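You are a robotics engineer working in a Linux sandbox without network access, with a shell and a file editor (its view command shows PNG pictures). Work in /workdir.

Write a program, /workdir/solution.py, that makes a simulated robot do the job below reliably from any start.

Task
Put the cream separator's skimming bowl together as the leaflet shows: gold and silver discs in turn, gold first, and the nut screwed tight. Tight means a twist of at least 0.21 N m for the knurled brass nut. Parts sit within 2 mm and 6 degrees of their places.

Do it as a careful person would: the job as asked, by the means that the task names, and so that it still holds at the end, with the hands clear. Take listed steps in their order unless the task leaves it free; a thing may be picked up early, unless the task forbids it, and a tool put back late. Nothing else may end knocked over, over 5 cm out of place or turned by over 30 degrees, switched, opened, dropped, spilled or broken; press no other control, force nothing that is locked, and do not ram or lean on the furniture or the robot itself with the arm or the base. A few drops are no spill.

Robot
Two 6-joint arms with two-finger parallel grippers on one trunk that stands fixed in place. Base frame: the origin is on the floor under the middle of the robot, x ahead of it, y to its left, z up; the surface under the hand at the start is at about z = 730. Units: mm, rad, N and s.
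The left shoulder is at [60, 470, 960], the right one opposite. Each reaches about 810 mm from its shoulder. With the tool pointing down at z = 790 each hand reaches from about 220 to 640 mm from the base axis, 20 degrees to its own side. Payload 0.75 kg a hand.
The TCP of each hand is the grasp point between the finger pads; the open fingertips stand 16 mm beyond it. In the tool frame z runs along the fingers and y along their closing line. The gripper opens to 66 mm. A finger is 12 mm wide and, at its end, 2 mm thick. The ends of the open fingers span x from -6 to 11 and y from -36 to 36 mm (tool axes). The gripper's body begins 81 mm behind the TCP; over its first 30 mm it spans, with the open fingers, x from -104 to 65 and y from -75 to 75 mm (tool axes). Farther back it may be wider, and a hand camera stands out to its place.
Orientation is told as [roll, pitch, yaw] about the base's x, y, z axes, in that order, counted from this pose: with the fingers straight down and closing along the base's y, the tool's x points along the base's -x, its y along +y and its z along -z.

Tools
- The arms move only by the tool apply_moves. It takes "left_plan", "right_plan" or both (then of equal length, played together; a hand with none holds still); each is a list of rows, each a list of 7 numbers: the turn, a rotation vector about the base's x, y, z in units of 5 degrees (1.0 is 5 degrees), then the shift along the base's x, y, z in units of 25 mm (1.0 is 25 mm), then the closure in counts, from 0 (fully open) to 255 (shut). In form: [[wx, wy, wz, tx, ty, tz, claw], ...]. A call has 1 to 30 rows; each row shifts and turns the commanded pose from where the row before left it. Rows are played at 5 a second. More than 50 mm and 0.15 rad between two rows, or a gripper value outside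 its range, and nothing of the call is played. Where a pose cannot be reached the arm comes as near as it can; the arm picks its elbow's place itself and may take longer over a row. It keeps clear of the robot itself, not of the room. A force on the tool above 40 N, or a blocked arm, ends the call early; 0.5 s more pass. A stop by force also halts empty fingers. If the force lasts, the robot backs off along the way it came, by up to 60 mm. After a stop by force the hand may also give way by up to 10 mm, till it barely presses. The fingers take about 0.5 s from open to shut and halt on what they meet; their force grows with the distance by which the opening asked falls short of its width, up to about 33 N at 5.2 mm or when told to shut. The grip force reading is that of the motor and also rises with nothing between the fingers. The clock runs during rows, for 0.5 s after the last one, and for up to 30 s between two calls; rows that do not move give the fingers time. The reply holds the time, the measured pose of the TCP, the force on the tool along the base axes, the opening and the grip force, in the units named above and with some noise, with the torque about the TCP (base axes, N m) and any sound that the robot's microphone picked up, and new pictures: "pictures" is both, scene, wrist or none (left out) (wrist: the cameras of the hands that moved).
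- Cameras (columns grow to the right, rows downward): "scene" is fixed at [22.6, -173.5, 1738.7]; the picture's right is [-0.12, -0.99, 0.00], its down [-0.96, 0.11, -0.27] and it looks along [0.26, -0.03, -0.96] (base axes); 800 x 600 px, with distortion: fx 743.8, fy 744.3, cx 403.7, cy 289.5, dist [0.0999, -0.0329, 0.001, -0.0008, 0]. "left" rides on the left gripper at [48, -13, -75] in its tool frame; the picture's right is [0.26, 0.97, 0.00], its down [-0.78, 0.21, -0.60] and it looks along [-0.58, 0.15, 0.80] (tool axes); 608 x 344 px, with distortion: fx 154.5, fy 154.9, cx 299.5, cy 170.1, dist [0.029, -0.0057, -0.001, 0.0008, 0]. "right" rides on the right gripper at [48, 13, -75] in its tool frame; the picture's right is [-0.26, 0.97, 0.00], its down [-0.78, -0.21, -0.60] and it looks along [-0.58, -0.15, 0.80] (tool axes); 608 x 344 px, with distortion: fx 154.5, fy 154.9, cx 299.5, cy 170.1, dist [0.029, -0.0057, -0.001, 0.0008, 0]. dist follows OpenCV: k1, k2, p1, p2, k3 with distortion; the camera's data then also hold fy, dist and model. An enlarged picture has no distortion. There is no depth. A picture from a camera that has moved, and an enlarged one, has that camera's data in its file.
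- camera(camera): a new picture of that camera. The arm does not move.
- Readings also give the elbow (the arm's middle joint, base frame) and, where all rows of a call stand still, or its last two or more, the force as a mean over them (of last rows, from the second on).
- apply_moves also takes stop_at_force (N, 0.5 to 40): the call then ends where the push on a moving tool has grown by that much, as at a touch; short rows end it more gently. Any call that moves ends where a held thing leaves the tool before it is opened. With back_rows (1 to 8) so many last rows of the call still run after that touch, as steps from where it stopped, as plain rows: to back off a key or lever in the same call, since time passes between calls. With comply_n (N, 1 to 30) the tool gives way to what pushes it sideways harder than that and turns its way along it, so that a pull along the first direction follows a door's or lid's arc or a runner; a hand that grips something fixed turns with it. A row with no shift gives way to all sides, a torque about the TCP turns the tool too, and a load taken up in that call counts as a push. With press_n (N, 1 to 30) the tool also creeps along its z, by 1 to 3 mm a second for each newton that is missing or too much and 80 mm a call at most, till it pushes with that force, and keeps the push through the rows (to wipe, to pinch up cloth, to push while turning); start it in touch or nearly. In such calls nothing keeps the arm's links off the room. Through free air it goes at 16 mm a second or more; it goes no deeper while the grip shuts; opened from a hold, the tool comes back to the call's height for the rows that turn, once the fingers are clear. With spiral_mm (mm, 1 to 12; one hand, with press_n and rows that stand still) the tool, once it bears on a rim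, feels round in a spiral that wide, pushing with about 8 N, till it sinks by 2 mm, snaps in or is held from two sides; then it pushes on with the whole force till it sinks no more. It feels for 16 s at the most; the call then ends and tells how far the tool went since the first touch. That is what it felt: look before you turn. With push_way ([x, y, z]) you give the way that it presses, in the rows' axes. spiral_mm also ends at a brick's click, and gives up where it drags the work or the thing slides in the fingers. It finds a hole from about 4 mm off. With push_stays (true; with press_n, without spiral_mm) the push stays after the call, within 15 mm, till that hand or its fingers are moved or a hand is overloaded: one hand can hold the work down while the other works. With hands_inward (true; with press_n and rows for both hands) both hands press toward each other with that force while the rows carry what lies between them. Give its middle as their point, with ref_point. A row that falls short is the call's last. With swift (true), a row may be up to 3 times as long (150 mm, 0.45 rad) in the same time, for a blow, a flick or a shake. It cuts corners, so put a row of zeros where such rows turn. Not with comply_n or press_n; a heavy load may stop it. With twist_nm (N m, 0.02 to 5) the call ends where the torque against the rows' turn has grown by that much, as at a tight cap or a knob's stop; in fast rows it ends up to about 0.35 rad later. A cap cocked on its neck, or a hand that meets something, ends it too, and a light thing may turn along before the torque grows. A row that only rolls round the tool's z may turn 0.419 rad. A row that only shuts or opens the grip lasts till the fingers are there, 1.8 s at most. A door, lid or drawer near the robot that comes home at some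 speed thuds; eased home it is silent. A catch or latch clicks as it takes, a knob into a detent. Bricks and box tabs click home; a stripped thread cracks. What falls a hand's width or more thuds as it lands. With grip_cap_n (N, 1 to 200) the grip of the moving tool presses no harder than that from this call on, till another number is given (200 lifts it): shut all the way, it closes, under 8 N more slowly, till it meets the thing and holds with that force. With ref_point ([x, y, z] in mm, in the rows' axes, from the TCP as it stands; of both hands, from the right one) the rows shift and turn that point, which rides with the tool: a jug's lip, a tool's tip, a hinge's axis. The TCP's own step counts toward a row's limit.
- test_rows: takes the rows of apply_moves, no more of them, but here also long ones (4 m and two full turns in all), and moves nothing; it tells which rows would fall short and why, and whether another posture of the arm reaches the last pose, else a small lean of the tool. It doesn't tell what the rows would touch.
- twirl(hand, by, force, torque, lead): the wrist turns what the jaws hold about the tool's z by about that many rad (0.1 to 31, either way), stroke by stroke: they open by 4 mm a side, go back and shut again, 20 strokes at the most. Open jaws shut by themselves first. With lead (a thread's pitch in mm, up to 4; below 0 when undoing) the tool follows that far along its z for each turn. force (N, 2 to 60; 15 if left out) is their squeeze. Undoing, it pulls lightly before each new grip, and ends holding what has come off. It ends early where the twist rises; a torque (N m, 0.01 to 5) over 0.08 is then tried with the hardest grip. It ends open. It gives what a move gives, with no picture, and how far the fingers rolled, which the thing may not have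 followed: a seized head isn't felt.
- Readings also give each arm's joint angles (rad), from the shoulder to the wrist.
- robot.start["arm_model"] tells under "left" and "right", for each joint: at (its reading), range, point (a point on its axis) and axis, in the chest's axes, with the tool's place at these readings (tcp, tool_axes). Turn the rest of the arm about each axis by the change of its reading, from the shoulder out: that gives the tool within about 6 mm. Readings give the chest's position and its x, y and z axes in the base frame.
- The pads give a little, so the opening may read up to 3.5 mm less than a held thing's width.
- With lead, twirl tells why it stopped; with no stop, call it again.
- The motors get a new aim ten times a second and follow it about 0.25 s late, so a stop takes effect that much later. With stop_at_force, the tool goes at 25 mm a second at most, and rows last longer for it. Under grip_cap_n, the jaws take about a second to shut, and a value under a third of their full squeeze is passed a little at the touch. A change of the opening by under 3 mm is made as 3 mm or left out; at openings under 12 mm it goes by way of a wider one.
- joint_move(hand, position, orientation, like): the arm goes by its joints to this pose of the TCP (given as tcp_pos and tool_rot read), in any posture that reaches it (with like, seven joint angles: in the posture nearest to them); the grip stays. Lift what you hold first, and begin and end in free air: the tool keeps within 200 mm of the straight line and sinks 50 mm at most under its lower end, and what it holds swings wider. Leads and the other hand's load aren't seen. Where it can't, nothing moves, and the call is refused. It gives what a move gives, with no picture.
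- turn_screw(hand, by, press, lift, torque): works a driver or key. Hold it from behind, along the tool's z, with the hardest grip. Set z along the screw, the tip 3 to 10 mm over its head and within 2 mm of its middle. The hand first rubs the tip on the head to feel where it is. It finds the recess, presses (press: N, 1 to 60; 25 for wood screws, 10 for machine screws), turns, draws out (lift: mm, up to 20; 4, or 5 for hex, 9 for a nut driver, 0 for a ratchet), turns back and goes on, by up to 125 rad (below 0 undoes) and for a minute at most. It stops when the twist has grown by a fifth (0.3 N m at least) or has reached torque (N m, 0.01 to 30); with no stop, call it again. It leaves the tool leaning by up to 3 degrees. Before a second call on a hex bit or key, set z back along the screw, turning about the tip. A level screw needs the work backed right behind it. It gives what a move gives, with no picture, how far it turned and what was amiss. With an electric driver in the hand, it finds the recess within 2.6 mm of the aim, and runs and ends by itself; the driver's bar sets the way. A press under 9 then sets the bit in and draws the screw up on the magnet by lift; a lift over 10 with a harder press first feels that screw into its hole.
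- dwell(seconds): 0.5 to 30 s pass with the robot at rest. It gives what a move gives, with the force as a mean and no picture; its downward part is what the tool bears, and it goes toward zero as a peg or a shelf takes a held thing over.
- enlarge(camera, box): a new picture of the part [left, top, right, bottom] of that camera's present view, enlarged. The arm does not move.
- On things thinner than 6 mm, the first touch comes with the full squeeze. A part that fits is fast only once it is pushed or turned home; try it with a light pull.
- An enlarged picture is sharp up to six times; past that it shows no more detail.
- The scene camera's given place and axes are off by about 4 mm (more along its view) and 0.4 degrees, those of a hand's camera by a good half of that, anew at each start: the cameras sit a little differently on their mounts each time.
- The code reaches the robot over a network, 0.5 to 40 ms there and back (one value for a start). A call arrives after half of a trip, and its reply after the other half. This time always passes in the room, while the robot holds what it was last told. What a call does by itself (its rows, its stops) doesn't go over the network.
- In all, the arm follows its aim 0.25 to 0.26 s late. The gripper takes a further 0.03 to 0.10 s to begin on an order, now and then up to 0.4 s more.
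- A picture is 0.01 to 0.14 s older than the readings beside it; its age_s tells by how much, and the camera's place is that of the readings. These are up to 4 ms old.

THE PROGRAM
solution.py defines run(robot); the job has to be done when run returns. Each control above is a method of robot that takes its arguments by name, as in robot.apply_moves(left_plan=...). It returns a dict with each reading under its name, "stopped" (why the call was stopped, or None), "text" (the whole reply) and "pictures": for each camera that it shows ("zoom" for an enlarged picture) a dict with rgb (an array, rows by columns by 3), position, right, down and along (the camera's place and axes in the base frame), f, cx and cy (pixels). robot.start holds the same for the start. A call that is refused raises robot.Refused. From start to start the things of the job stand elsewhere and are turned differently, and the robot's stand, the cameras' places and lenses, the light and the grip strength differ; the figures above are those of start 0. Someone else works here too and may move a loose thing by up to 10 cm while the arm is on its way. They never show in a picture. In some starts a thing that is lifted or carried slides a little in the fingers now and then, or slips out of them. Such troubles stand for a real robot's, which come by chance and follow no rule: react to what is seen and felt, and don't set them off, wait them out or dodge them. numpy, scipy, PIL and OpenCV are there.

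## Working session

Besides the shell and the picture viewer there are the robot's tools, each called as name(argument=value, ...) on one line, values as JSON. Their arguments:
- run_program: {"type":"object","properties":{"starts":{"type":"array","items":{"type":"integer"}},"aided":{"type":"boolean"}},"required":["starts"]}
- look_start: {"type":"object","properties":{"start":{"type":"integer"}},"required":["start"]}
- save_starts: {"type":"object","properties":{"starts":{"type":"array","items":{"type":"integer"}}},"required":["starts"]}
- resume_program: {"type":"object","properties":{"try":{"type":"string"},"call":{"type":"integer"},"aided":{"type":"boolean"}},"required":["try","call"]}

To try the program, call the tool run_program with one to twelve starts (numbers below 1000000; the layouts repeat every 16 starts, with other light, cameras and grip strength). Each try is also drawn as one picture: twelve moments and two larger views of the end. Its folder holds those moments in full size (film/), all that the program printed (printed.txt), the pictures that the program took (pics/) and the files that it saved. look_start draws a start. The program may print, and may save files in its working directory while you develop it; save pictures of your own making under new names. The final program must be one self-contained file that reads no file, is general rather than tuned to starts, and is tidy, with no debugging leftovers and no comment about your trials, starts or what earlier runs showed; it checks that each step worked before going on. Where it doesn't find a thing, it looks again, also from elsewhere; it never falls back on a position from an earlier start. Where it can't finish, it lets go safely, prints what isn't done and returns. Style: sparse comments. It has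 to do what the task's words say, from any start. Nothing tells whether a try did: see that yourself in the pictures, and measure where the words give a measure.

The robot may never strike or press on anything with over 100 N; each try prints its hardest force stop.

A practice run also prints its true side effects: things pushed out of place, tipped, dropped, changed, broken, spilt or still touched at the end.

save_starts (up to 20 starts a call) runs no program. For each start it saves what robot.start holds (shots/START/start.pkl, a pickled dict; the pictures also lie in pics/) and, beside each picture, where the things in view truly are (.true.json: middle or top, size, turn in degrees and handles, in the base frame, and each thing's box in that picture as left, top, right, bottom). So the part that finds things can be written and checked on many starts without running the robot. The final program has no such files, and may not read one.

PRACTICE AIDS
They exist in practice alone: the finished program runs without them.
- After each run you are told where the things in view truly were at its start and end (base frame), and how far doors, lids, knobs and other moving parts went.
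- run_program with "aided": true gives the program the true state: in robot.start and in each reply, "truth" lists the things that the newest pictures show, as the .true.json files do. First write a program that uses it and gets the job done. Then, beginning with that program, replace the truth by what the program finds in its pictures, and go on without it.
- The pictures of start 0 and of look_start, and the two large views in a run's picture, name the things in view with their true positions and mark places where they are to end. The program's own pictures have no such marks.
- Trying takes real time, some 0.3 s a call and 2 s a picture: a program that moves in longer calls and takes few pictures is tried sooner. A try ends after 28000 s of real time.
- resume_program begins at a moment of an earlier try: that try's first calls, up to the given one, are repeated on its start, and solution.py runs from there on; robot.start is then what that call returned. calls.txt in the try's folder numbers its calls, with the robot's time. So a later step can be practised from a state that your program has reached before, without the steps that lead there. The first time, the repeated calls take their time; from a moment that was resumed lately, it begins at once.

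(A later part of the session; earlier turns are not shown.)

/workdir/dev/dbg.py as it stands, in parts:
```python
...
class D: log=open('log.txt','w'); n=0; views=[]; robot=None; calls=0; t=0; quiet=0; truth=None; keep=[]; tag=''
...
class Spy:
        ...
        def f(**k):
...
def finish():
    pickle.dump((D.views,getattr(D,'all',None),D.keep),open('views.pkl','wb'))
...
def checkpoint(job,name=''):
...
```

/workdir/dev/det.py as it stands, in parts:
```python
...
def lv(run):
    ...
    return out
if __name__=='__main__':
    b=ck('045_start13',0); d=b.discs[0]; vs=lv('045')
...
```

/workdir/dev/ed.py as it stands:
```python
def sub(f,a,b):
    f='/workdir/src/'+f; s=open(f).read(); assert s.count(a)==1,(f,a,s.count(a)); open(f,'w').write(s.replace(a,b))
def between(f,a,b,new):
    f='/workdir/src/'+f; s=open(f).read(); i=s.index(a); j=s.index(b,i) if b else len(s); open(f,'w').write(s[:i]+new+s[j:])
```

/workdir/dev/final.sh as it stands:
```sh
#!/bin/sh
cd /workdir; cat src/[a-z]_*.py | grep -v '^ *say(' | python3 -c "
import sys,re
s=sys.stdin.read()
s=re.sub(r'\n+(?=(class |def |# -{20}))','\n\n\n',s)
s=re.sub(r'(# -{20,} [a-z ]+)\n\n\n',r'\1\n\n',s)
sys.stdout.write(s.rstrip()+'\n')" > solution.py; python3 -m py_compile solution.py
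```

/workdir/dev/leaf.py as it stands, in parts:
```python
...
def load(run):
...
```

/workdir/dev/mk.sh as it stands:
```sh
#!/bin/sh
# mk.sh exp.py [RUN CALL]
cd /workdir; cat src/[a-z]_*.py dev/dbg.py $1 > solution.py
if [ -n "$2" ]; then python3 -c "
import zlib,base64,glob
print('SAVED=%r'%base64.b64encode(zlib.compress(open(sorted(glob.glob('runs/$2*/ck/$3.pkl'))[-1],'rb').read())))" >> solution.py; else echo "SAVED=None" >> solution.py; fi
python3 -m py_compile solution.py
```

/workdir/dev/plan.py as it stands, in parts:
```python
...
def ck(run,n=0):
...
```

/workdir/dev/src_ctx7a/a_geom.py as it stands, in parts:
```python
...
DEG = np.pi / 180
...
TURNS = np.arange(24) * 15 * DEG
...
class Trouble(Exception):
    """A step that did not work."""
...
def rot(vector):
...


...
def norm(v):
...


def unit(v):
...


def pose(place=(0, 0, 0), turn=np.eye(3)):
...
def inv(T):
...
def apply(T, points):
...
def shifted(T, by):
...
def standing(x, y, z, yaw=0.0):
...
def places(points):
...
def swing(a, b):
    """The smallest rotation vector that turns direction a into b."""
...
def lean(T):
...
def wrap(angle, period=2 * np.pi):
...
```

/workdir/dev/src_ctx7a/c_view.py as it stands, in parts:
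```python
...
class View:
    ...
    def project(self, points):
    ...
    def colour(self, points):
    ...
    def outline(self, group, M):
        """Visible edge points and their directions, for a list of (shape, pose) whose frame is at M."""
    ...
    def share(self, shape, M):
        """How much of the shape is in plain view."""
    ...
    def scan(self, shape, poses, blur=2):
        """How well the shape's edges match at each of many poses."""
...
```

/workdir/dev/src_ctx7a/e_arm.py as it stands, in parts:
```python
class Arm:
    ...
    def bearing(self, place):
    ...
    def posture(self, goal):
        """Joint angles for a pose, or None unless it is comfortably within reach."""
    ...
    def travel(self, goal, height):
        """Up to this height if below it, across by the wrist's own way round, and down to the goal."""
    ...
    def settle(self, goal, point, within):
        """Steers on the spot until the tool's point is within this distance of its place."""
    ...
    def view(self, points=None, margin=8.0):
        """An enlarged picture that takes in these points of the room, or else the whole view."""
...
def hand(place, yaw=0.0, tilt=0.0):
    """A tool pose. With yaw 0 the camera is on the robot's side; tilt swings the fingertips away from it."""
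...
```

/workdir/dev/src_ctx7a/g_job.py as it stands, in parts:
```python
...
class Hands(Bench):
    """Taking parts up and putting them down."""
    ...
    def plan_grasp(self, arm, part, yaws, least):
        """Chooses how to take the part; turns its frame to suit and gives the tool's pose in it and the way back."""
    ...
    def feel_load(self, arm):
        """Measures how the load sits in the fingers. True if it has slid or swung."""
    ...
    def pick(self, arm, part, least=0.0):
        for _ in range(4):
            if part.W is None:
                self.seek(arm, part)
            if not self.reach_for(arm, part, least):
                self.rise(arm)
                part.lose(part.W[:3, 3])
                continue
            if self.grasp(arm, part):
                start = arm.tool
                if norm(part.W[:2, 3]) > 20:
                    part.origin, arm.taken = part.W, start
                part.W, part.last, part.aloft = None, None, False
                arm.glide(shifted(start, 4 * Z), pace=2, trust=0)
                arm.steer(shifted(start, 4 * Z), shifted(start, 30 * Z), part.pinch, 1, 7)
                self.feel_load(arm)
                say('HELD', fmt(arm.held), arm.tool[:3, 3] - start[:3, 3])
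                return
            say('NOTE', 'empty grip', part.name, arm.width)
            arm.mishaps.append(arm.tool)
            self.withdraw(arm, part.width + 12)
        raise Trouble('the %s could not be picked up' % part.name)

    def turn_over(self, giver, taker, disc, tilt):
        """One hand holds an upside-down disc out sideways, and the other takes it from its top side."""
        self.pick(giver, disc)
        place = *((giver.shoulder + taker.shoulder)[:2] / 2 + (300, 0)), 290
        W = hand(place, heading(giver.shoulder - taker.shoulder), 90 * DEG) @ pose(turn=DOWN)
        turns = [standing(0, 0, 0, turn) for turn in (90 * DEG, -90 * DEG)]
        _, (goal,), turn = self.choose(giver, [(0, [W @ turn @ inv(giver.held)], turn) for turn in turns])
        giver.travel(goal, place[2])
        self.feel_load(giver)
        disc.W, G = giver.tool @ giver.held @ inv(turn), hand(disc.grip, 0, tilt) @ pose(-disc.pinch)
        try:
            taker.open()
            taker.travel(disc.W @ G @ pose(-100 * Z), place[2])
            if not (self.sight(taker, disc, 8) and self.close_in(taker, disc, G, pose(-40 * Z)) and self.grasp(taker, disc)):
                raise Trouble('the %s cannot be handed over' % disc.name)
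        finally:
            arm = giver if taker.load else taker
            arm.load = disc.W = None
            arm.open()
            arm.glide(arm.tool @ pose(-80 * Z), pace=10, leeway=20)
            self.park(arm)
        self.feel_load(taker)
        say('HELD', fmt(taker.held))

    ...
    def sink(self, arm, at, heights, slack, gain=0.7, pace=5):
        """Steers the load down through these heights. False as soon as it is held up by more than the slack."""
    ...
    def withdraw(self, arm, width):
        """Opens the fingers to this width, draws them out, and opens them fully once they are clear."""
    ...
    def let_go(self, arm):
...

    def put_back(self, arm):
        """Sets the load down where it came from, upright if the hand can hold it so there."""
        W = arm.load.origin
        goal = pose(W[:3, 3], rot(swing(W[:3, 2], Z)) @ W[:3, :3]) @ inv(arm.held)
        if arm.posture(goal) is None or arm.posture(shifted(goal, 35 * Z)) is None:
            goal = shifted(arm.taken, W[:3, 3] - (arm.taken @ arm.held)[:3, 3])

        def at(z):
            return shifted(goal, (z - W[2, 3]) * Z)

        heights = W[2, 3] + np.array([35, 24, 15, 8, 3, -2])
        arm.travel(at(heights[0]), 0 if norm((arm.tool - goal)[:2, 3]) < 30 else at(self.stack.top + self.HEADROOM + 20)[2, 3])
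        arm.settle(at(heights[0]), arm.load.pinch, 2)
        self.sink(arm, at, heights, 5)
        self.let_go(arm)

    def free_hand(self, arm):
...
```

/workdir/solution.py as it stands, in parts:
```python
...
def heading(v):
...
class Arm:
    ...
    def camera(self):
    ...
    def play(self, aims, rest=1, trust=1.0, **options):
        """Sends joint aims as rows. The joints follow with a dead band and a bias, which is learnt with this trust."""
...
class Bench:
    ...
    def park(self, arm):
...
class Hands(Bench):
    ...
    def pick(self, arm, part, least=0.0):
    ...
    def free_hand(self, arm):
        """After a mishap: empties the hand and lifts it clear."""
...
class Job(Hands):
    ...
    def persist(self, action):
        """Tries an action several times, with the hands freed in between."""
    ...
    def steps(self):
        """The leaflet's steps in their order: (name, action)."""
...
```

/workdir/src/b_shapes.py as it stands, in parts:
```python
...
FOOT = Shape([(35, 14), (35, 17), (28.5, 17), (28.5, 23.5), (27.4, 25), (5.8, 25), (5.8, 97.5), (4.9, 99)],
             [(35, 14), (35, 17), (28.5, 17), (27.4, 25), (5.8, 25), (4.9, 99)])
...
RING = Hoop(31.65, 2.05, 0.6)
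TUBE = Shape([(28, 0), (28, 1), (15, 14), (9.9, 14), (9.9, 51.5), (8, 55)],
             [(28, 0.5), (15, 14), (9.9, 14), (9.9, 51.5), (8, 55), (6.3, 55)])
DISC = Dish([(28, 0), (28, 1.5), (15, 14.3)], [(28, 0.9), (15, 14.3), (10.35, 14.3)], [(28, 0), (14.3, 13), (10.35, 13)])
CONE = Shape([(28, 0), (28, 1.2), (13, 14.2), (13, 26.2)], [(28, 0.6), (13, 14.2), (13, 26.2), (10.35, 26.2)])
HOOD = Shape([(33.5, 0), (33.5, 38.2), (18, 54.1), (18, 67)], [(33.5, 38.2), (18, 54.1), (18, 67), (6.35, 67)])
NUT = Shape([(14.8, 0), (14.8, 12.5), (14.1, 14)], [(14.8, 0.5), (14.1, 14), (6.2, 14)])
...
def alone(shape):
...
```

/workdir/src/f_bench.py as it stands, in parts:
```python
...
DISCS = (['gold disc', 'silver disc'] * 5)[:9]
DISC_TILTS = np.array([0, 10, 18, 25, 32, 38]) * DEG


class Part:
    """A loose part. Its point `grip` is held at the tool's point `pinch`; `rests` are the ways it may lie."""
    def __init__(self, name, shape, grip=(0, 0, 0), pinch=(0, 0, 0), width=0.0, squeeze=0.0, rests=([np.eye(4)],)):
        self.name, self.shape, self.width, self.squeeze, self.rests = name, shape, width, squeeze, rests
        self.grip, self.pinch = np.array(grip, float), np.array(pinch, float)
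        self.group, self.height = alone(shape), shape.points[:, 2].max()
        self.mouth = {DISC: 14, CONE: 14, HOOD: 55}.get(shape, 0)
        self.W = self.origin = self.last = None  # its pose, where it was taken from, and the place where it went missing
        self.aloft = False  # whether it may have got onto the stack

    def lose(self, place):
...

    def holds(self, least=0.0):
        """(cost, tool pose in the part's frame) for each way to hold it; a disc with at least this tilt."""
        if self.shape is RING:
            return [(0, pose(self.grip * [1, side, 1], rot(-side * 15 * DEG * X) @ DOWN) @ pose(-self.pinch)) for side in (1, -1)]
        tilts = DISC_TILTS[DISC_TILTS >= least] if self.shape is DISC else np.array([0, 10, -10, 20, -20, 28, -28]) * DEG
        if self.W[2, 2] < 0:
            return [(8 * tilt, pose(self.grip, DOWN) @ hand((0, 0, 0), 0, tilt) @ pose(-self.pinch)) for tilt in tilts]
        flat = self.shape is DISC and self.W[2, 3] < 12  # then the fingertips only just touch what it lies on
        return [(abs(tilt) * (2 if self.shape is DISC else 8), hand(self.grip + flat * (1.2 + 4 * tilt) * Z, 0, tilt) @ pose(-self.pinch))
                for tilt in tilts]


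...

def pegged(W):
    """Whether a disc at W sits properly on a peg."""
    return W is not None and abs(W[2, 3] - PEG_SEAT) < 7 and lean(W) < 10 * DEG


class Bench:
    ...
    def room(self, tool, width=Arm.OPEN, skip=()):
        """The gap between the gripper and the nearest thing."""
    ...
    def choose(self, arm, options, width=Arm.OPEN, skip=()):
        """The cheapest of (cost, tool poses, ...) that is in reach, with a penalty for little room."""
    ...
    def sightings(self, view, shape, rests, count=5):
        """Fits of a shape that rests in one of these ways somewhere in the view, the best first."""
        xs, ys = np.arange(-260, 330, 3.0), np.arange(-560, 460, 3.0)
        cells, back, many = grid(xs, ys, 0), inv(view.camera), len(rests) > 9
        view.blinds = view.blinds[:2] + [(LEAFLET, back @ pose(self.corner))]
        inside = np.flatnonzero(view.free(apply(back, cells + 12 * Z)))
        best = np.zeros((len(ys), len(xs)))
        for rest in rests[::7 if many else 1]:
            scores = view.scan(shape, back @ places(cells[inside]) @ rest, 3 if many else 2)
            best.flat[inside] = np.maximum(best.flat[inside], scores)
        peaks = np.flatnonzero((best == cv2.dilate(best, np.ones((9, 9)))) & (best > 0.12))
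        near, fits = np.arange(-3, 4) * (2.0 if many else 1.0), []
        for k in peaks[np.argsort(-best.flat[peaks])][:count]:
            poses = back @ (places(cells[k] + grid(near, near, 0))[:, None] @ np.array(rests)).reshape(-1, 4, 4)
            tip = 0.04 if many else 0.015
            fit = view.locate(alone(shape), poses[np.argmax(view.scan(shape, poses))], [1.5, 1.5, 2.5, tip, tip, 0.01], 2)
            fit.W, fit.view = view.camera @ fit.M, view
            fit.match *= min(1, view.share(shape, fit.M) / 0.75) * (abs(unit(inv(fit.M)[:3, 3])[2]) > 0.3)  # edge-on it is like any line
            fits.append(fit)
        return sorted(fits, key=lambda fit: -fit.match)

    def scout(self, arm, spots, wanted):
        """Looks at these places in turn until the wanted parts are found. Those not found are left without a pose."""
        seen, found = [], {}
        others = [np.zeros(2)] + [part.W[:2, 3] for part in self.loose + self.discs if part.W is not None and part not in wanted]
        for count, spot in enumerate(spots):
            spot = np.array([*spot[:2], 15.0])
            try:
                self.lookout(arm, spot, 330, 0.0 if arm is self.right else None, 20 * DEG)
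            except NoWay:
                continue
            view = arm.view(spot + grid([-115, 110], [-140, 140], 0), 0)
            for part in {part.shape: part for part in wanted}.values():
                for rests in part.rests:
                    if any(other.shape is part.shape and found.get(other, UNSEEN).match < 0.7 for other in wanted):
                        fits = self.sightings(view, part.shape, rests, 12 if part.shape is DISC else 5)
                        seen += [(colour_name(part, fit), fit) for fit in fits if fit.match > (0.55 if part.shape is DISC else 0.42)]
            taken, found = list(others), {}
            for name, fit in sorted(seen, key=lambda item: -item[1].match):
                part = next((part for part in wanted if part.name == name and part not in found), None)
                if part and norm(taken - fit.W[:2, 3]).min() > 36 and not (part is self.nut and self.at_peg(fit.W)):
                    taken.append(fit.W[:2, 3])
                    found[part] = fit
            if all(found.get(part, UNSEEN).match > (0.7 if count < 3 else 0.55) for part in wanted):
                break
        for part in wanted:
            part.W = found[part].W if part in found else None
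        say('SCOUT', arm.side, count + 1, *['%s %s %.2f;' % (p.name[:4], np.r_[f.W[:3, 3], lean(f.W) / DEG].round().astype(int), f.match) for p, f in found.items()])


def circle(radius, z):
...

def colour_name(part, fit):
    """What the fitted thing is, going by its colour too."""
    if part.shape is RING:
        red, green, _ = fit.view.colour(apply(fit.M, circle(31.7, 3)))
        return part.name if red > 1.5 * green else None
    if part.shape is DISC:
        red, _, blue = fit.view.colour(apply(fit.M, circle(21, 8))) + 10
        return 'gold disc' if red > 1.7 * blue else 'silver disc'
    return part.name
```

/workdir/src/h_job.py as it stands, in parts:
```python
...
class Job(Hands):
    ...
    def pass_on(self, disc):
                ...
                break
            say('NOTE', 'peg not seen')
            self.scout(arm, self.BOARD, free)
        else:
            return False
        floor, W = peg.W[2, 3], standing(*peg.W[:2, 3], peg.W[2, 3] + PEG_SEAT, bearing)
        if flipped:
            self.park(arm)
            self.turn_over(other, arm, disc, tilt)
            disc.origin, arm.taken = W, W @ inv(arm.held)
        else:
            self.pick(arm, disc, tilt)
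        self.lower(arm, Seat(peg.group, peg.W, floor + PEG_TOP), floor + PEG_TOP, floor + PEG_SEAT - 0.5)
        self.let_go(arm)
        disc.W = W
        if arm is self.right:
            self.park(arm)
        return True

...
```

View /workdir/dev/m0.png

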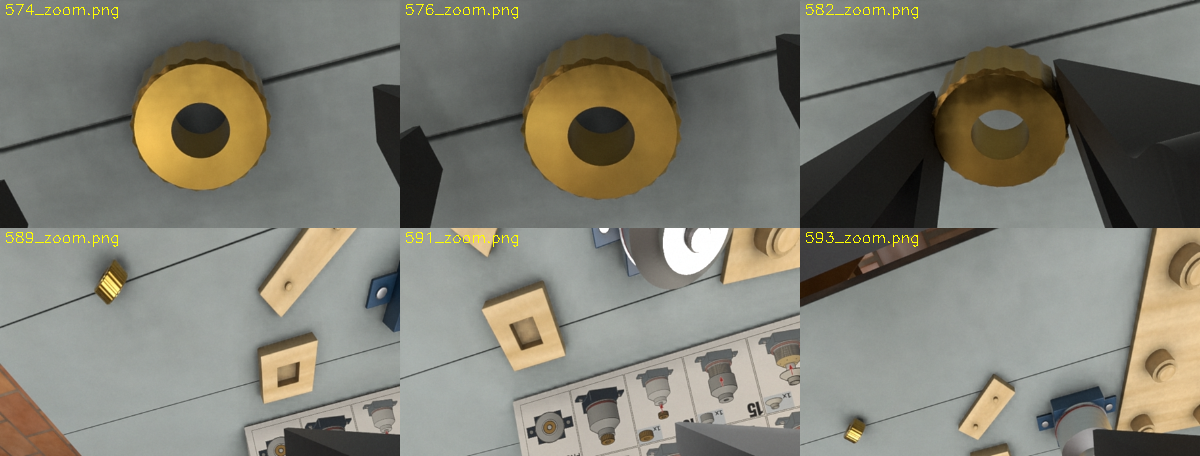

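```bash
cd /workdir && cp -r src dev/src_ctx7b && python3 - <<'EOF'
import sys; sys.path.insert(0,'dev')
from ed import *
sub('f_bench.py',"""        self.mouth = {DISC: 14, CONE: 14, HOOD: 55}.get(shape, 0)
""","""        self.mouth = {DISC: 14, CONE: 14, HOOD: 55}.get(shape, 0)
        self.falls = (toppled(*SIDES[shape]),) if shape in SIDES else ()
""")
sub('f_bench.py',"""DISC_TILTS = np.array([0, 10, 18, 25, 32, 38]) * DEG
""","""DISC_TILTS = np.array([0, 10, 18, 25, 32, 38]) * DEG
# The two rims (radius, height) on which a part lies when it has fallen over.
SIDES = {FOOT: ((35, 17), (5.8, 97.5)), TUBE: ((28, 1), (9.9, 51.5)), HOOD: ((33.5, 0), (33.5, 38)), NUT: ((14.8, 0), (14.8, 14))}
""")
sub('f_bench.py',"""    def holds(self, least=0.0):
        \"\"\"(cost, tool pose in the part's frame) for each way to hold it; a disc with at least this tilt.\"\"\"
""","""    def on_side(self, W):
        return bool(self.falls) and lean(W) > 60 * DEG

    def holds(self, least=0.0):
        \"\"\"(cost, tool pose in the part's frame) for each way to hold it; a disc with at least this tilt.\"\"\"
        if self.on_side(self.W):
            tilts = [side * tilt * DEG for side in (1, -1) for tilt in range(60, 96, 5) if lean(self.W) - tilt * DEG < 36 * DEG]
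            return [(5 * abs(tilt), hand(self.grip, 0, tilt) @ pose(-self.pinch)) for tilt in tilts]
""")
sub('f_bench.py',"""def pegged(W):
""","""def toppled(low, high):
    \"\"\"Poses of a round thing that lies on these two rims, in any direction.\"\"\"
    slope = np.arctan2(low[0] - high[0], high[1] - low[1])
    T = pose((-(high[1] - low[1]) / 2, 0, 0), rot((np.pi / 2 + slope) * Y)) @ pose((-low[0], 0, -low[1]))
    return [standing(0, 0, 0, yaw * DEG) @ T for yaw in range(0, 360, 10)]


def pegged(W):
""")
sub('f_bench.py',"        for rest in rests[::7 if many else 1]:\n","        for rest in rests[::7 if len(rests) > 36 else 1]:\n")
sub('f_bench.py',"""            fit.match *= min(1, view.share(shape, fit.M) / 0.75) * (abs(unit(inv(fit.M)[:3, 3])[2]) > 0.3)  # edge-on it is like any line
""","""            edge_on = abs(unit(inv(fit.M)[:3, 3])[2]) < 0.3 and shape in (DISC, RING, NUT)  # then it is like any line
            fit.match *= 0 if edge_on else min(1, view.share(shape, fit.M) / 0.75)
""")
sub('f_bench.py',"                for rests in part.rests:\n","                for rests in part.rests + (() if part.last is None else part.falls):\n")
sub('g_job.py',"""                say('HELD', fmt(arm.held), arm.tool[:3, 3] - start[:3, 3])
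                return
            say('NOTE', 'empty grip', part.name, arm.width)
            arm.mishaps.append(arm.tool)
            self.withdraw(arm, part.width + 12)
""","""                say('HELD', fmt(arm.held), arm.tool[:3, 3] - start[:3, 3])
                if not part.on_side(start @ arm.held):
                    return
                self.stand_up(arm)
            else:
                say('NOTE', 'empty grip', part.name, arm.width)
                arm.mishaps.append(arm.tool)
                self.withdraw(arm, part.width + 12)
""")
sub('g_job.py',"""    def put_back(self, arm):
        \"\"\"Sets the load down where it came from, upright if the hand can hold it so there.\"\"\"
        W = arm.load.origin
        goal = pose(W[:3, 3], rot(swing(W[:3, 2], Z)) @ W[:3, :3]) @ inv(arm.held)
        if arm.posture(goal) is None or arm.posture(shifted(goal, 35 * Z)) is None:
            goal = shifted(arm.taken, W[:3, 3] - (arm.taken @ arm.held)[:3, 3])

        def at(z):
            return shifted(goal, (z - W[2, 3]) * Z)

        heights = W[2, 3] + np.array([35, 24, 15, 8, 3, -2])
        arm.travel(at(heights[0]), 0 if norm((arm.tool - goal)[:2, 3]) < 30 else at(self.stack.top + self.HEADROOM + 20)[2, 3])
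        arm.settle(at(heights[0]), arm.load.pinch, 2)
        self.sink(arm, at, heights, 5)
        self.let_go(arm)
""","""    def set_down(self, arm, goal):
        \"\"\"Lowers the load until the tool is at the goal or the load bears on something, and lets go.\"\"\"
        level = (goal @ arm.held)[2, 3]

        def at(z):
            return shifted(goal, (z - level) * Z)

        heights = level + np.array([35, 24, 15, 8, 3, -2])
        arm.travel(at(heights[0]), 0 if norm((arm.tool - goal)[:2, 3]) < 30 else at(self.stack.top + self.HEADROOM + 20)[2, 3])
        arm.settle(at(heights[0]), arm.load.pinch, 2)
        self.sink(arm, at, heights, 5)
        self.let_go(arm)

    def put_back(self, arm):
        \"\"\"Sets the load down where it came from, upright if the hand can hold it so there.\"\"\"
        W = arm.load.origin
        goal = pose(W[:3, 3], rot(swing(W[:3, 2], Z)) @ W[:3, :3]) @ inv(arm.held)
        if lean(W) > 60 * DEG or arm.posture(goal) is None or arm.posture(shifted(goal, 35 * Z)) is None:
            goal = shifted(arm.taken, W[:3, 3] - (arm.taken @ arm.held)[:3, 3])
        self.set_down(arm, goal)

    def stand_up(self, arm):
        \"\"\"Sets a load that lay on its side down so nearly upright that it settles on its base.\"\"\"
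        part, place, options = arm.load, apply(arm.load.origin, arm.load.grip), []
        base = np.vstack([part.shape.points, circle(14, 0)])
        for _ in range(2):
            options.clear()
            for yaw, tilt in itertools.product(TURNS, np.arange(-70, 71, 5) * DEG):
                T = hand((0, 0, 0), yaw, tilt)
                W = T @ arm.held
                if lean(W) < 55 * DEG:
                    T = shifted(T, (*(place - W[:3, 3])[:2], -apply(W, base)[:, 2].min()))
                    options.append((10 * lean(W) + 0.3 * wrap(yaw - arm.bearing(place)) ** 2, [T, shifted(T, 70 * Z)]))
            goal, above = self.choose(arm, options, part.width + 12)[1]
            say('STAND', part.name, fmt(goal @ arm.held), np.arccos(-goal[2, 2]) / DEG, self.room(goal, part.width + 12))
            arm.travel(above, self.HIGH - 15)
            if not self.feel_load(arm):
                break
        self.set_down(arm, goal)
        part.lose(place)
""")
sub('g_job.py',"""    def turn_over(self, giver, taker, disc, tilt):
        \"\"\"One hand holds an upside-down disc out sideways, and the other takes it from its top side.\"\"\"
""","""    def turn_over(self, giver, taker, disc, tilt, seat):
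        \"\"\"One hand holds an upside-down disc out sideways; the other takes it from its top side, to put it on the seat.\"\"\"
""")
sub('g_job.py',"""                raise Trouble('the %s cannot be handed over' % disc.name)
""","""                raise Trouble('the %s cannot be handed over' % disc.name)
            disc.origin, taker.taken = seat, seat @ inv(taker.held)
""")
sub('h_job.py',"""            self.turn_over(other, arm, disc, tilt)
            disc.origin, arm.taken = W, W @ inv(arm.held)
""","""            self.turn_over(other, arm, disc, tilt, W)
""")
EOF
cat dev/x11.py dev/x12.py | cut -c1-170
```

```text
def run(robot):
    robot=Spy(robot); rng=np.random.default_rng(int(abs(robot.start['right_tcp_pos'][0]*10+robot.start['left_tcp_pos'][1]*100)))
    try:
        b=Job(robot)
        for n,act in b.steps()[:6]: b.persist(act)
        for disc in sorted(b.discs,key=lambda d:b.effort(b.right,d.W)):
            a=b.right if b.effort(b.right,disc.W)<np.inf else b.left
            try:
                b.park(b.left if a is b.right else b.right)
                b.pick(a,disc); k=int(rng.integers(2,13)); ask=a.ask
                def cut(control,**kw):
                    rows=kw[a.side+'_plan']
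                    for r in rows[min(k,len(rows)-3):]: r[6]=255*(1-62/66)
                    kw[a.side+'_plan']=rows[:k+3]; a.ask=ask; del a.ask
                    return ask(control,**kw)
                a.ask=cut
                try: b.carry(a,np.zeros(2) if a is b.right else disc.origin[:2,3]*[1,0.5],(148,60) if a is b.right else (80,30),TURNS)
                except Trouble as e: pass
                a.aim=a.q+a.bias; p=(a.tool@a.held)[:3,3]; a.load=None; disc.lose(p); a.open(); a.play([],8); b.rise(a)
                say('DROP',a.side,k,disc.name,disc.origin[:3,3],p)
            except Trouble as e: say('DROP',disc.name,'TROUBLE',e); b.free_hand(a)
        b.park(b.left); b.park(b.right); checkpoint(b)
        out=robot.camera(camera='scene')
        for t in D.truth:
            if 'disc' in t['name']: say('TRUTH',t['name'][:4],apply(b.right.base,t['centre']),t.get('tilt'))
        b.lookout(b.right,np.array([-20,60,15.]),380,0.6,25*DEG); b.right.view(grid([-170,130],[-100,300],0),0)
    except Exception: traceback.print_exc()
    finish()


def run(robot):
    robot=Spy(robot)
    try:
        b=restore()
        for d in b.discs:
            d.rests=[pose(PEG_SEAT * Z)], [pose(4 * Z)], [T @ pose(14.3 * Z, DOWN) for T in tipped(0, 4, 14, 0.075, 0.3)], tipped(0, 7, 27, 0.075, 0.75)
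            W=d.origin if d.origin is not None else d.W
            if W is not None and all(norm((p.W-W)[:2,3])>30 for p in b.pegs): p=Part('peg',PEG); p.W=standing(*W[:2,3],0); b.pegs.append(p)
        b.right.mishaps=[]; b.left.mishaps=[]
        b.TILES=[]; b.find_discs(); checkpoint(b); k=0
        for d in sorted(b.discs,key=lambda d:-99 if d.W is None else -d.W[2,3]):
            if d.W is None or pegged(d.W): continue
            say('STEP',d.name,fmt(d.W),b.effort(b.right,d),b.effort(b.left,d))
            try:
                if b.effort(b.right,d)==np.inf==b.effort(b.left,d): continue
                if not b.ready(d):
                    say('PASS',b.pass_on(d)); b.park(b.left); continue
                b.add(d,TUBE_TOP,BOSS_TOP+(k+1)*DISC_PITCH,4); b.discs.remove(d); k+=1
            except Trouble as e:
                say('NOTE',e); b.clear_away(b.left); b.clear_away(b.right)
        b.clear_away(b.right)
    except Exception: traceback.print_exc()
    finish()
```

```bash
cd /workdir && python3 - <<'EOF'
import sys; sys.path.insert(0,'dev')
from ed import *
sub('g_job.py',"        base = np.vstack([part.shape.points, circle(14, 0)])\n","        base = np.vstack([circle(*part.shape.frusta[0, :2]), circle(14, 0)])\n")
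EOF
cd dev && cat > su.py <<'EOF'
from plan import *
import plan,lib
class Got(Exception): pass
def say(*a):
    if a[0]=='STAND': raise Got(a)
G_=Hands.stand_up.__globals__; G_['say']=say; G_['fmt']=lambda W:lean(W)/DEG
b=ck('048_start48',2); b.blocks=[]; a=b.right
for p in b.loose+b.discs: p.falls=(toppled(*SIDES[p.shape]),) if p.shape in SIDES else ()
for p in b.loose: p.W=None
for p in (b.nut,b.hood,b.tube,b.foot):
  for xy in (-140,-60),(-130,-300),(-60,-200),(0,-380),(90,-330),(160,-350),(60,-70):
    o=[]
    for W in p.falls[0][::6]:
        p.W=pose((*xy,0))@W
        try:
            G,back=b.plan_grasp(a,p,TURNS,0); T=p.W@G; s='%2.0f'%(np.arccos(-T[2,2])/DEG)
            a.load,a.held,p.origin=p,inv(G),p.W; p.W=None
            try: b.stand_up(a)
            except Got as g: s+='>%2.0f'%g.args[0][2]
            except NoWay: s+='>--'
        except NoWay: s='-----'
        o.append(s); p.W=None
    print(p.name[:4],'%11s'%(xy,),*o)
EOF
timeout 550 python3 su.py
```

```text
nut (-140, -60) 25>30 20>35 10>40 10>50 10>50 30>30
nut (-130, -300) 30>25 30>25 25>35  5>50 25>35 30>25
nut (-60, -200) 30>25 30>25 30>30 30>30 30>30 30>25
nut   (0, -380) 30>25 30>25 30>30 15>45 30>30 30>25
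nut  (90, -330) 30>25 25>35 30>30 20>40 30>30 30>25
nut (160, -350) 20>30  5>45 30>30 25>35 30>30 30>25
nut   (60, -70)  5>50 10>40 30>35 15>50 30>35 15>50
hood (-140, -60) 30> 0 25> 0  0>20  5>40 29>15 30>10
hood (-130, -300) 30> 0 30> 0 10>30  0>40 10>30 30> 0
hood (-60, -200) 15>10 30> 0 30>10 30>10 30>10 30> 0
hood   (0, -380) 30> 0 30> 0 30>10 30>10 30>10 30> 0
hood  (90, -330) 25> 0 10>30 30>10 20>20 30>10 30> 0
hood (160, -350) 10>15 15>25 30>10 25>15 30>10 20> 5
hood   (60, -70)  5>45  5>15 30> 0 30>15 30>15 10>30
feed (-140, -60) 25>30 20>35 25>35 ----- 38>35 35>35
feed (-130, -300) 30>25 30>25 20>50 46>50 20>50 30>25
feed (-60, -200) 20>35 25>30 35>35 30>40 35>35 30>25
feed   (0, -380) 30>25 30>25 35>35 38>35 35>35 30>25
feed  (90, -330) 30>25 20>50 35>35 20>50 35>35 30>25
feed (160, -350) 15>40 20>50 35>35 25>45 35>35 25>30
feed   (60, -70) ----- 15>50 30>40 42>40 35>35 29>50
foot (-140, -60) 25>25 20>35 29>25 15>50 38>35 35>35
foot (-130, -300) 30>20 30>20 30>40 25>50 30>40 30>20
foot (-60, -200) 30>20 30>20 35>35 35>35 35>35 30>20
foot   (0, -380) 30>20 30>20 35>35 15>50 35>35 30>20
foot  (90, -330) 30>20 20>50 35>35 20>50 35>35 30>20
foot (160, -350) 15>40 20>50 35>35 25>45 35>35 25>25
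foot   (60, -70) 15>50 15>50 30>40 35>35 35>35 20>50
```

```bash
cd /workdir && cat > dev/x13.py <<'EOF'


def topple(b,part,rng):
    a=b.right; rel={NUT:36,HOOD:50,TUBE:50,FOOT:50}[part.shape]; want={NUT:88,HOOD:88,TUBE:100,FOOT:100}[part.shape]*DEG
    part.holds=lambda least=0:[(-k*0.2,hand(part.grip,0,k*DEG)@pose(-part.pinch)) for k in (rel,rel-5,rel-10,rel-15)]
    try: b.pick(a,part)
    finally: del part.holds
    place=apply(part.origin,part.grip); base=np.vstack([circle(*f[:2]) for f in part.shape.frusta]+[circle(*f[2:]) for f in part.shape.frusta]+[circle(14,0)]); options=[]; y0=rng.uniform(0,6.28)
    for yaw,tilt in itertools.product(TURNS,np.arange(-70,71,3)*DEG):
        T=hand((0,0,0),yaw,tilt); W=T@a.held
        if 68*DEG<lean(W)<want+0.1:
            T=shifted(T,(*(place-apply(W,part.grip))[:2],-apply(W,base)[:,2].min()))
            options.append((6*abs(lean(W)-want)+0.5*abs(wrap(heading(W[:3,2])-y0)),[T,shifted(T,70*Z)]))
    goal,above=b.choose(a,options,part.width+12)[1]
    a.travel(above,150); b.set_down(a,goal); part.lose(place); a.play([],8)
    say('TOPPLE',part.name,lean(goal@a.held)/DEG,heading((goal@a.held)[:3,2])/DEG)
def report(b,tag):
    b.park(b.right); D.robot.camera(camera='scene')
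    say('TRUTH',tag,*['%s %s t%s;'%(t['name'][-6:],apply(b.right.base,t['centre']).round().astype(int),t.get('tilt')) for t in D.truth or [] if any(k in t['name'] for k in('nut','hood','tube','foot'))])
def run(robot):
    robot=Spy(robot); rng=np.random.default_rng(int(abs(robot.start['right_tcp_pos'][0]*10+robot.start['left_tcp_pos'][1]*100)))
    try:
        b=Job(robot)
        b.persist(b.steps()[0][1])
        for p in b.nut,b.hood,b.tube,b.foot:
            try: topple(b,p,rng)
            except Trouble as e: say('TOPPLE',p.name,'TROUBLE',e); b.free_hand(b.right)
        report(b,'toppled'); checkpoint(b)
        for p in b.nut,b.hood,b.tube,b.foot:
            if p.W is not None: continue
            say('STEP',p.name)
            try: b.pick(b.right,p); say('RECOVERED',p.name); b.put_back(b.right)
            except Trouble as e: say('NOTE',p.name,e); b.free_hand(b.right)
        report(b,'end'); checkpoint(b)
    except Exception: traceback.print_exc()
    finish()
EOF
dev/mk.sh dev/x13.py
```

```text
(no output)
```

run_program(starts=[0,7], aided=true)

```text
start 0: the program ran to its end; ended at 694 s after 302 calls; force stops 0; side effects: sb nut on the floor; picture: runs/050_start0/film.png
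truly, at the start (base frame, mm): bowl foot with spindle middle [239.0, -201.0, 779.0], turned -111.0 degrees; red sealing ring middle [358.0, -277.0, 744.0], turned -52.0 degrees; feed tube middle [569.0, -455.0, 757.0], turned -35.0 degrees; gold cone disc middle [363.0, 22.0, 760.0], turned -95.0 degrees; silver cone disc middle [269.0, -57.0, 760.0], turned -95.0 degrees; gold cone disc middle [283.0, 116.0, 760.0], turned -95.0 degrees; silver cone disc middle [449.0, 15.0, 760.0], turned -95.0 degrees; gold cone disc middle [356.0, -64.0, 760.0], turned -95.0 degrees; silver cone disc middle [370.0, 109.0, 760.0], turned -95.0 degrees; gold cone disc middle [442.0, -71.0, 760.0], turned -95.0 degrees; silver cone disc middle [276.0, 29.0, 760.0], turned -95.0 degrees; gold cone disc middle [456.0, 102.0, 760.0], turned -95.0 degrees; white top cone middle [275.0, -384.0, 743.0], turned -110.0 degrees; bowl hood middle [410.0, -541.0, 763.0], turned -90.0 degrees; knurled brass nut middle [337.0, -497.0, 737.0], turned 161.0 degrees; square socket rest middle [455.0, -295.0, 740.0], turned -90.0 degrees
truly, at the end (base frame, mm): bowl foot with spindle middle [259.0, -201.0, 779.0], turned 16.0 degrees; red sealing ring middle [358.0, -277.0, 744.0], turned -52.0 degrees; feed tube middle [506.0, -488.0, 747.0], turned -127.0 degrees; gold cone disc middle [363.0, 22.0, 760.0], turned -95.0 degrees; silver cone disc middle [269.0, -57.0, 760.0], turned -95.0 degrees; gold cone disc middle [283.0, 116.0, 760.0], turned -95.0 degrees; silver cone disc middle [449.0, 15.0, 760.0], turned -95.0 degrees; gold cone disc middle [356.0, -64.0, 760.0], turned -95.0 degrees; silver cone disc middle [370.0, 109.0, 760.0], turned -95.0 degrees; gold cone disc middle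 [442.0, -71.0, 760.0], turned -95.0 degrees; silver cone disc middle [276.0, 29.0, 760.0], turned -95.0 degrees; gold cone disc middle [456.0, 102.0, 760.0], turned -95.0 degrees; white top cone middle [275.0, -384.0, 743.0], turned -110.0 degrees; bowl hood middle [444.0, -563.0, 763.0], turned -115.0 degrees; knurled brass nut middle [-1394.0, -560.0, 15.0], turned 179.0 degrees; short end board middle [405.0, 395.0, 769.0], turned -90.0 degrees

start 7: the program ran to its end; ended at 795 s after 278 calls; force stops 0; side effects: none; picture: runs/050_start7/film.png
truly, at the start (base frame, mm): bowl foot with spindle middle [453.0, -421.0, 779.0], turned 76.0 degrees; red sealing ring middle [288.0, -257.0, 744.0], turned -82.0 degrees; feed tube middle [254.0, -97.0, 757.0], turned 171.0 degrees; gold cone disc middle [347.0, 84.0, 760.0], turned -86.0 degrees; silver cone disc middle [266.0, -8.0, 760.0], turned -86.0 degrees; gold cone disc middle [255.0, 166.0, 760.0], turned -86.0 degrees; silver cone disc middle [434.0, 90.0, 760.0], turned -86.0 degrees; gold cone disc middle [353.0, -3.0, 760.0], turned -86.0 degrees; silver cone disc middle [342.0, 171.0, 760.0], turned -86.0 degrees; gold cone disc middle [440.0, 3.0, 760.0], turned -86.0 degrees; silver cone disc middle [261.0, 79.0, 760.0], turned -86.0 degrees; gold cone disc middle [429.0, 177.0, 760.0], turned -86.0 degrees; white top cone middle [283.0, -387.0, 743.0], turned -124.0 degrees; bowl hood middle [303.0, -504.0, 763.0], turned -161.0 degrees; knurled brass nut middle [584.0, -417.0, 737.0], turned 54.0 degrees; pegged draining board middle [347.0, 84.0, 750.0], turned -86.0 degrees
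truly, at the end (base frame, mm): bowl foot with spindle middle [464.0, -424.0, 752.0], turned 87.0 degrees; red sealing ring middle [288.0, -257.0, 744.0], turned -82.0 degrees; feed tube middle [257.0, -95.0, 747.0], turned 168.0 degrees; gold cone disc middle [347.0, 84.0, 760.0], turned -86.0 degrees; silver cone disc middle [266.0, -8.0, 760.0], turned -86.0 degrees; gold cone disc middle [255.0, 166.0, 760.0], turned -86.0 degrees; silver cone disc middle [434.0, 90.0, 760.0], turned -86.0 degrees; gold cone disc middle [353.0, -3.0, 760.0], turned -86.0 degrees; silver cone disc middle [342.0, 171.0, 760.0], turned -86.0 degrees; gold cone disc middle [440.0, 3.0, 760.0], turned -86.0 degrees; silver cone disc middle [261.0, 79.0, 760.0], turned -86.0 degrees; gold cone disc middle [429.0, 177.0, 760.0], turned -86.0 degrees; white top cone middle [283.0, -387.0, 743.0], turned -124.0 degrees; bowl hood middle [316.0, -526.0, 763.0], turned 32.0 degrees; knurled brass nut middle [586.0, -422.0, 745.0], turned -150.0 degrees; short end board middle [405.0, 395.0, 769.0], turned -90.0 degrees
```

```bash
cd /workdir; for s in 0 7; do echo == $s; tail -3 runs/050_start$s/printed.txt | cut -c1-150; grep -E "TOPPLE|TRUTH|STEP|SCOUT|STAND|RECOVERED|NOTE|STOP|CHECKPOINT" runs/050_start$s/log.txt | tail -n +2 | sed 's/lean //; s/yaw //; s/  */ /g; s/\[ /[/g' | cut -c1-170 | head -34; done
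```

```text
== 0
 40 89 STOP apply_moves stopped in row 5 (right hand): the held thing left the tool; the commanded pose is now the measured one
 40 89 TOPPLE nut TROUBLE the nut slips out of the fingers
 69 134 TOPPLE hood 86.72 -0.03
 76 148 SCOUT right 1 feed [102 -325 1 0] 0.84;
 101 192 TOPPLE feed tube 84.72 14.52
 126 234 TOPPLE foot 86.96 -60.11
 128 239 TRUTH toppled pindle [-161 -47 21] t110; d tube [99 -325 16] t109; l hood [-21 -372 32] t90; ss nut [-1800 -413 -716] t90;
 128 239 CHECKPOINT 
 128 239 STEP nut
 148 306 SCOUT right 10 nut [40 32 15 90] 0.49;
 148 306 NOTE nut the right hand finds no way there
 149 311 STEP hood
 151 317 SCOUT right 1 hood [-52 -373 34 91] 0.73;
 163 336 STAND hood [7.2 -376.1 0.2] [-0.2 0.4] -45 60.00 25.60
 177 360 SCOUT right 1 hood [8 -378 0 0] 0.80;
 189 378 RECOVERED hood
 195 386 STEP feed tube
 211 433 SCOUT right 8 feed [279 -488 27 109] 0.65;
 234 505 SCOUT right 10 feed [-216 -426 27 109] 0.50;
 234 505 NOTE feed tube the right hand finds no way there
 235 509 STEP foot
 243 549 SCOUT right 4 foot [63 -25 39 111] 0.67;
 254 602 SCOUT right 4 foot [-179 -7 39 110] 0.69;
 268 631 STAND foot [-157.4 -50.4 7.1] [26.6 -14.9] 60 45.00 10.57
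 282 657 SCOUT right 1 foot [-155 -47 0 0] 0.85;
 294 682 RECOVERED foot
 302 694 TRUTH end pindle [-150 -40 48] t0; d tube [99 -325 16] t109; l hood [38 -401 32] t0; ss nut [-1800 -413 -716] t90;
 302 694 CHECKPOINT 
== 7
 53 117 TOPPLE nut 68.69 -60.41
 80 160 TOPPLE hood 87.13 119.48
 104 200 TOPPLE feed tube 83.33 75.04
 129 242 TOPPLE foot 87.15 -0.12
 131 245 TRUTH toppled pindle [61 -275 22] t110; d tube [-138 59 17] t109; l hood [-89 -373 33] t90; ss nut [183 -276 15] t90;
 131 245 CHECKPOINT 
 131 245 STEP nut
 151 312 SCOUT right 10
 151 312 NOTE nut the nut was not found
 152 318 STEP hood
 166 368 SCOUT right 7 hood [92 -508 33 93] 0.62;
 177 406 SCOUT right 4 hood [14 -455 34 88] 0.56;
 194 467 SCOUT right 7 hood [97 -508 34 93] 0.57;
 205 506 SCOUT right 4 hood [17 -457 33 88] 0.55;
 208 516 NOTE hood the hood could not be picked up
 209 517 STEP feed tube
 230 585 SCOUT right 10 feed [-55 157 26 111] 0.63;
 230 585 NOTE feed tube the right hand finds no way there
 231 589 STEP foot
 239 630 SCOUT right 4 foot [63 -26 39 110] 0.62;
 250 681 SCOUT right 4 foot [63 -38 39 109] 0.62;
 261 730 SCOUT right 4 foot [63 -38 39 109] 0.64;
 272 778 SCOUT right 4 foot [63 -26 40 109] 0.64;
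 275 791 NOTE foot the foot could not be picked up
 278 795 TRUTH end pindle [61 -275 22] t110; d tube [-138 59 17] t109; l hood [-89 -373 33] t90; ss nut [183 -276 15] t90;
 278 795 CHECKPOINT 
```

```bash
cd /workdir/dev && cat > tp.py <<'EOF'
from det import *
TR={'050_start0':(128,dict(foot=(-161,-47),tube=(99,-325),hood=(-21,-372))),'050_start7':(131,dict(foot=(61,-275),tube=(-138,59),hood=(-89,-373),nut=(183,-276)))}
def draw(v,shape,f,text):
    im=np.ascontiguousarray(v.rgb[...,::-1].astype('u1')); p,_=v.outline(alone(shape),f.M)
    for u in v.project(apply(f.M,p)): cv2.circle(im,tuple(np.int32(u*16)),11,(255,0,255),-1,cv2.LINE_AA,4)
    u=np.int32(v.project(apply(f.M,shape.points.mean(0)))); im=np.pad(im,((200,200),(200,200),(0,0)))[u[1]+110:u[1]+290,u[0]+100:u[0]+300].copy()
    cv2.putText(im,text,(2,12),0,0.4,(0,255,255),1); return im
if __name__=='__main__':
  ims=[]
  for run,(c0,T) in TR.items():
    b=ck(run,1); vs=[v for v in lv(run) if c0<v.d['call']<=c0+20]
    for name,xy in T.items():
        p=getattr(b,name); good=[]; bad=[]
        for v in vs:
            for f in b.sightings(v,p.shape,p.falls[0],5):
                (good if norm(apply(f.W,(0,0,p.height/2))[:2]-xy)<18 else bad).append(f)
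        good.sort(key=lambda f:-f.match); bad.sort(key=lambda f:-f.match)
        print(run,name,'true',['%.2f'%f.match for f in good[:5]],'false',['%.2f'%f.match for f in bad[:5]])
        ims+=[draw(f.view,p.shape,f,'%s %s %.2f'%(name,t,f.match)) if f else np.zeros((180,200,3),'u1') for f,t in (((good+[None])[0],'T'),(bad[0],'F'),(bad[1],'F'))]
  ims+=[0*ims[0]]*(-len(ims)%6)
  cv2.imwrite('m0.png',np.vstack([np.hstack(ims[i:i+6]) for i in range(0,len(ims),6)]))
EOF
timeout 570 python3 tp.py
```

```text
050_start0 foot true ['0.71', '0.64', '0.23'] false ['0.65', '0.64', '0.62', '0.58', '0.58']
050_start0 tube true ['0.41'] false ['0.54', '0.54', '0.53', '0.51', '0.51']
050_start0 hood true ['0.84', '0.75', '0.72', '0.28', '0.25'] false ['0.57', '0.57', '0.54', '0.53', '0.51']
050_start7 foot true ['0.64', '0.60', '0.38'] false ['0.64', '0.58', '0.58', '0.55', '0.53']
050_start7 tube true ['0.32'] false ['0.64', '0.62', '0.52', '0.47', '0.43']
050_start7 hood true ['0.17'] false ['0.51', '0.49', '0.48', '0.48', '0.45']
050_start7 nut true ['0.00', '0.00', '0.00', '0.00'] false ['0.42', '0.39', '0.35', '0.34', '0.34']
```

View /workdir/dev/m0.png

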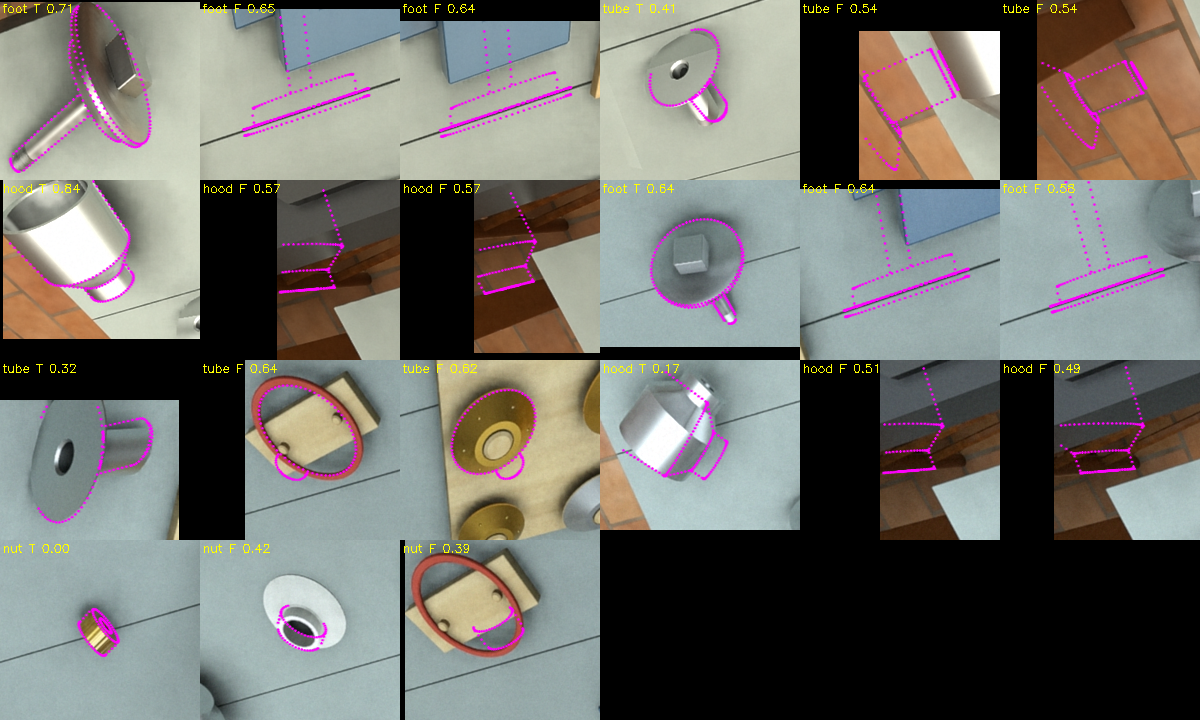

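```bash
cd /workdir && python3 - <<'EOF'
import sys; sys.path.insert(0,'dev')
from ed import *
between('f_bench.py',"        for rest in rests[::7 if len","        peaks = ","""        for rest in rests[::7 if len(rests) > 36 else 1]:
            poses = back @ places(cells[inside]) @ rest
            best.flat[inside] = np.maximum(best.flat[inside], view.scan(shape, poses, 3 if many else 2) * telling(shape, poses))
""")
sub('f_bench.py',"""            edge_on = abs(unit(inv(fit.M)[:3, 3])[2]) < 0.3 and shape in (DISC, RING, NUT)  # then it is like any line
            fit.match *= 0 if edge_on else min(1, view.share(shape, fit.M) / 0.75)
""","""            fit.match *= min(1, view.share(shape, fit.M) / 0.75) * telling(shape, fit.M)
""")
sub('f_bench.py',"""def colour_name(part, fit):
""","""def telling(shape, M):
    \"\"\"Whether a match counts: seen edge-on, a rim is like any straight line, and only the nut's colour tells.\"\"\"
    return (np.abs((unit(M[..., :3, 3]) * M[..., :3, 2]).sum(-1)) > 0.3) | (shape is NUT)


def colour_name(part, fit):
""")
EOF
cd dev && cat > tp2.py <<'EOF'
from tp import *
def col(f,p):
    r,g,b_=f.view.colour(apply(f.M,np.vstack([circle(12,z) for z in (3,7,11)])))+10; return '%.2f/%.1f'%(f.match,r/b_) if p.shape is NUT else '%.2f'%f.match
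for run,(c0,T) in TR.items():
    b=ck(run,1); vs=[v for v in lv(run) if c0<v.d['call']<=c0+20]
    known=np.array([p.W[:2,3] for p in (b.ring,b.cone)]+[[0,0]])
    for name,xy in dict(T,nut=T.get('nut',(999,999))).items():
        p=getattr(b,name); good=[]; bad=[]
        for v in vs:
            for f in b.sightings(v,p.shape,p.falls[0],8):
                m=apply(f.W,(0,0,p.height/2))[:2]
                if norm(known-m).min()>36 and (m[1]<50 or norm(m-xy)<18): (good if norm(m-xy)<18 else bad).append(f)
        good.sort(key=lambda f:-f.match); bad.sort(key=lambda f:-f.match)
        print(run[-1],name,'true',*[col(f,p) for f in good[:4]],'| false',*[col(f,p)+str(f.W[:2,3].round().astype(int)) for f in bad[:3]])
EOF
timeout 570 python3 tp2.py
```

```text
0 foot true 0.64 0.23 0.19 0.00 | false 0.38[-168  -37] 0.35[  -4 -439] 0.33[  78 -513]
0 tube true 0.41 0.27 | false 0.38[-170  -34] 0.34[  30 -146] 0.31[ -18 -407]
0 hood true 0.84 0.75 0.72 0.28 | false 0.34[ 28 -74] 0.33[-137 -182] 0.32[ 103 -214]
0 nut true | false 0.77/2.1[ 121 -453] 0.74/3.2[-162 -532] 0.72/1.1[-184 -355]
7 foot true 0.64 0.60 0.38 | false 0.25[-238 -413] 0.25[-136 -250] 0.24[  54 -255]
7 tube true 0.32 | false 0.40[-108 -105] 0.32[  32 -263] 0.30[-101 -406]
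7 hood true | false 0.35[  -4 -269] 0.33[ 234 -390] 0.33[ 33 -33]
7 nut true 0.58/2.1 0.54/2.0 0.42/1.9 0.31/2.1 | false 0.80/2.0[-235 -382] 0.73/1.7[-213 -371] 0.72/1.4[-124  -65]
```

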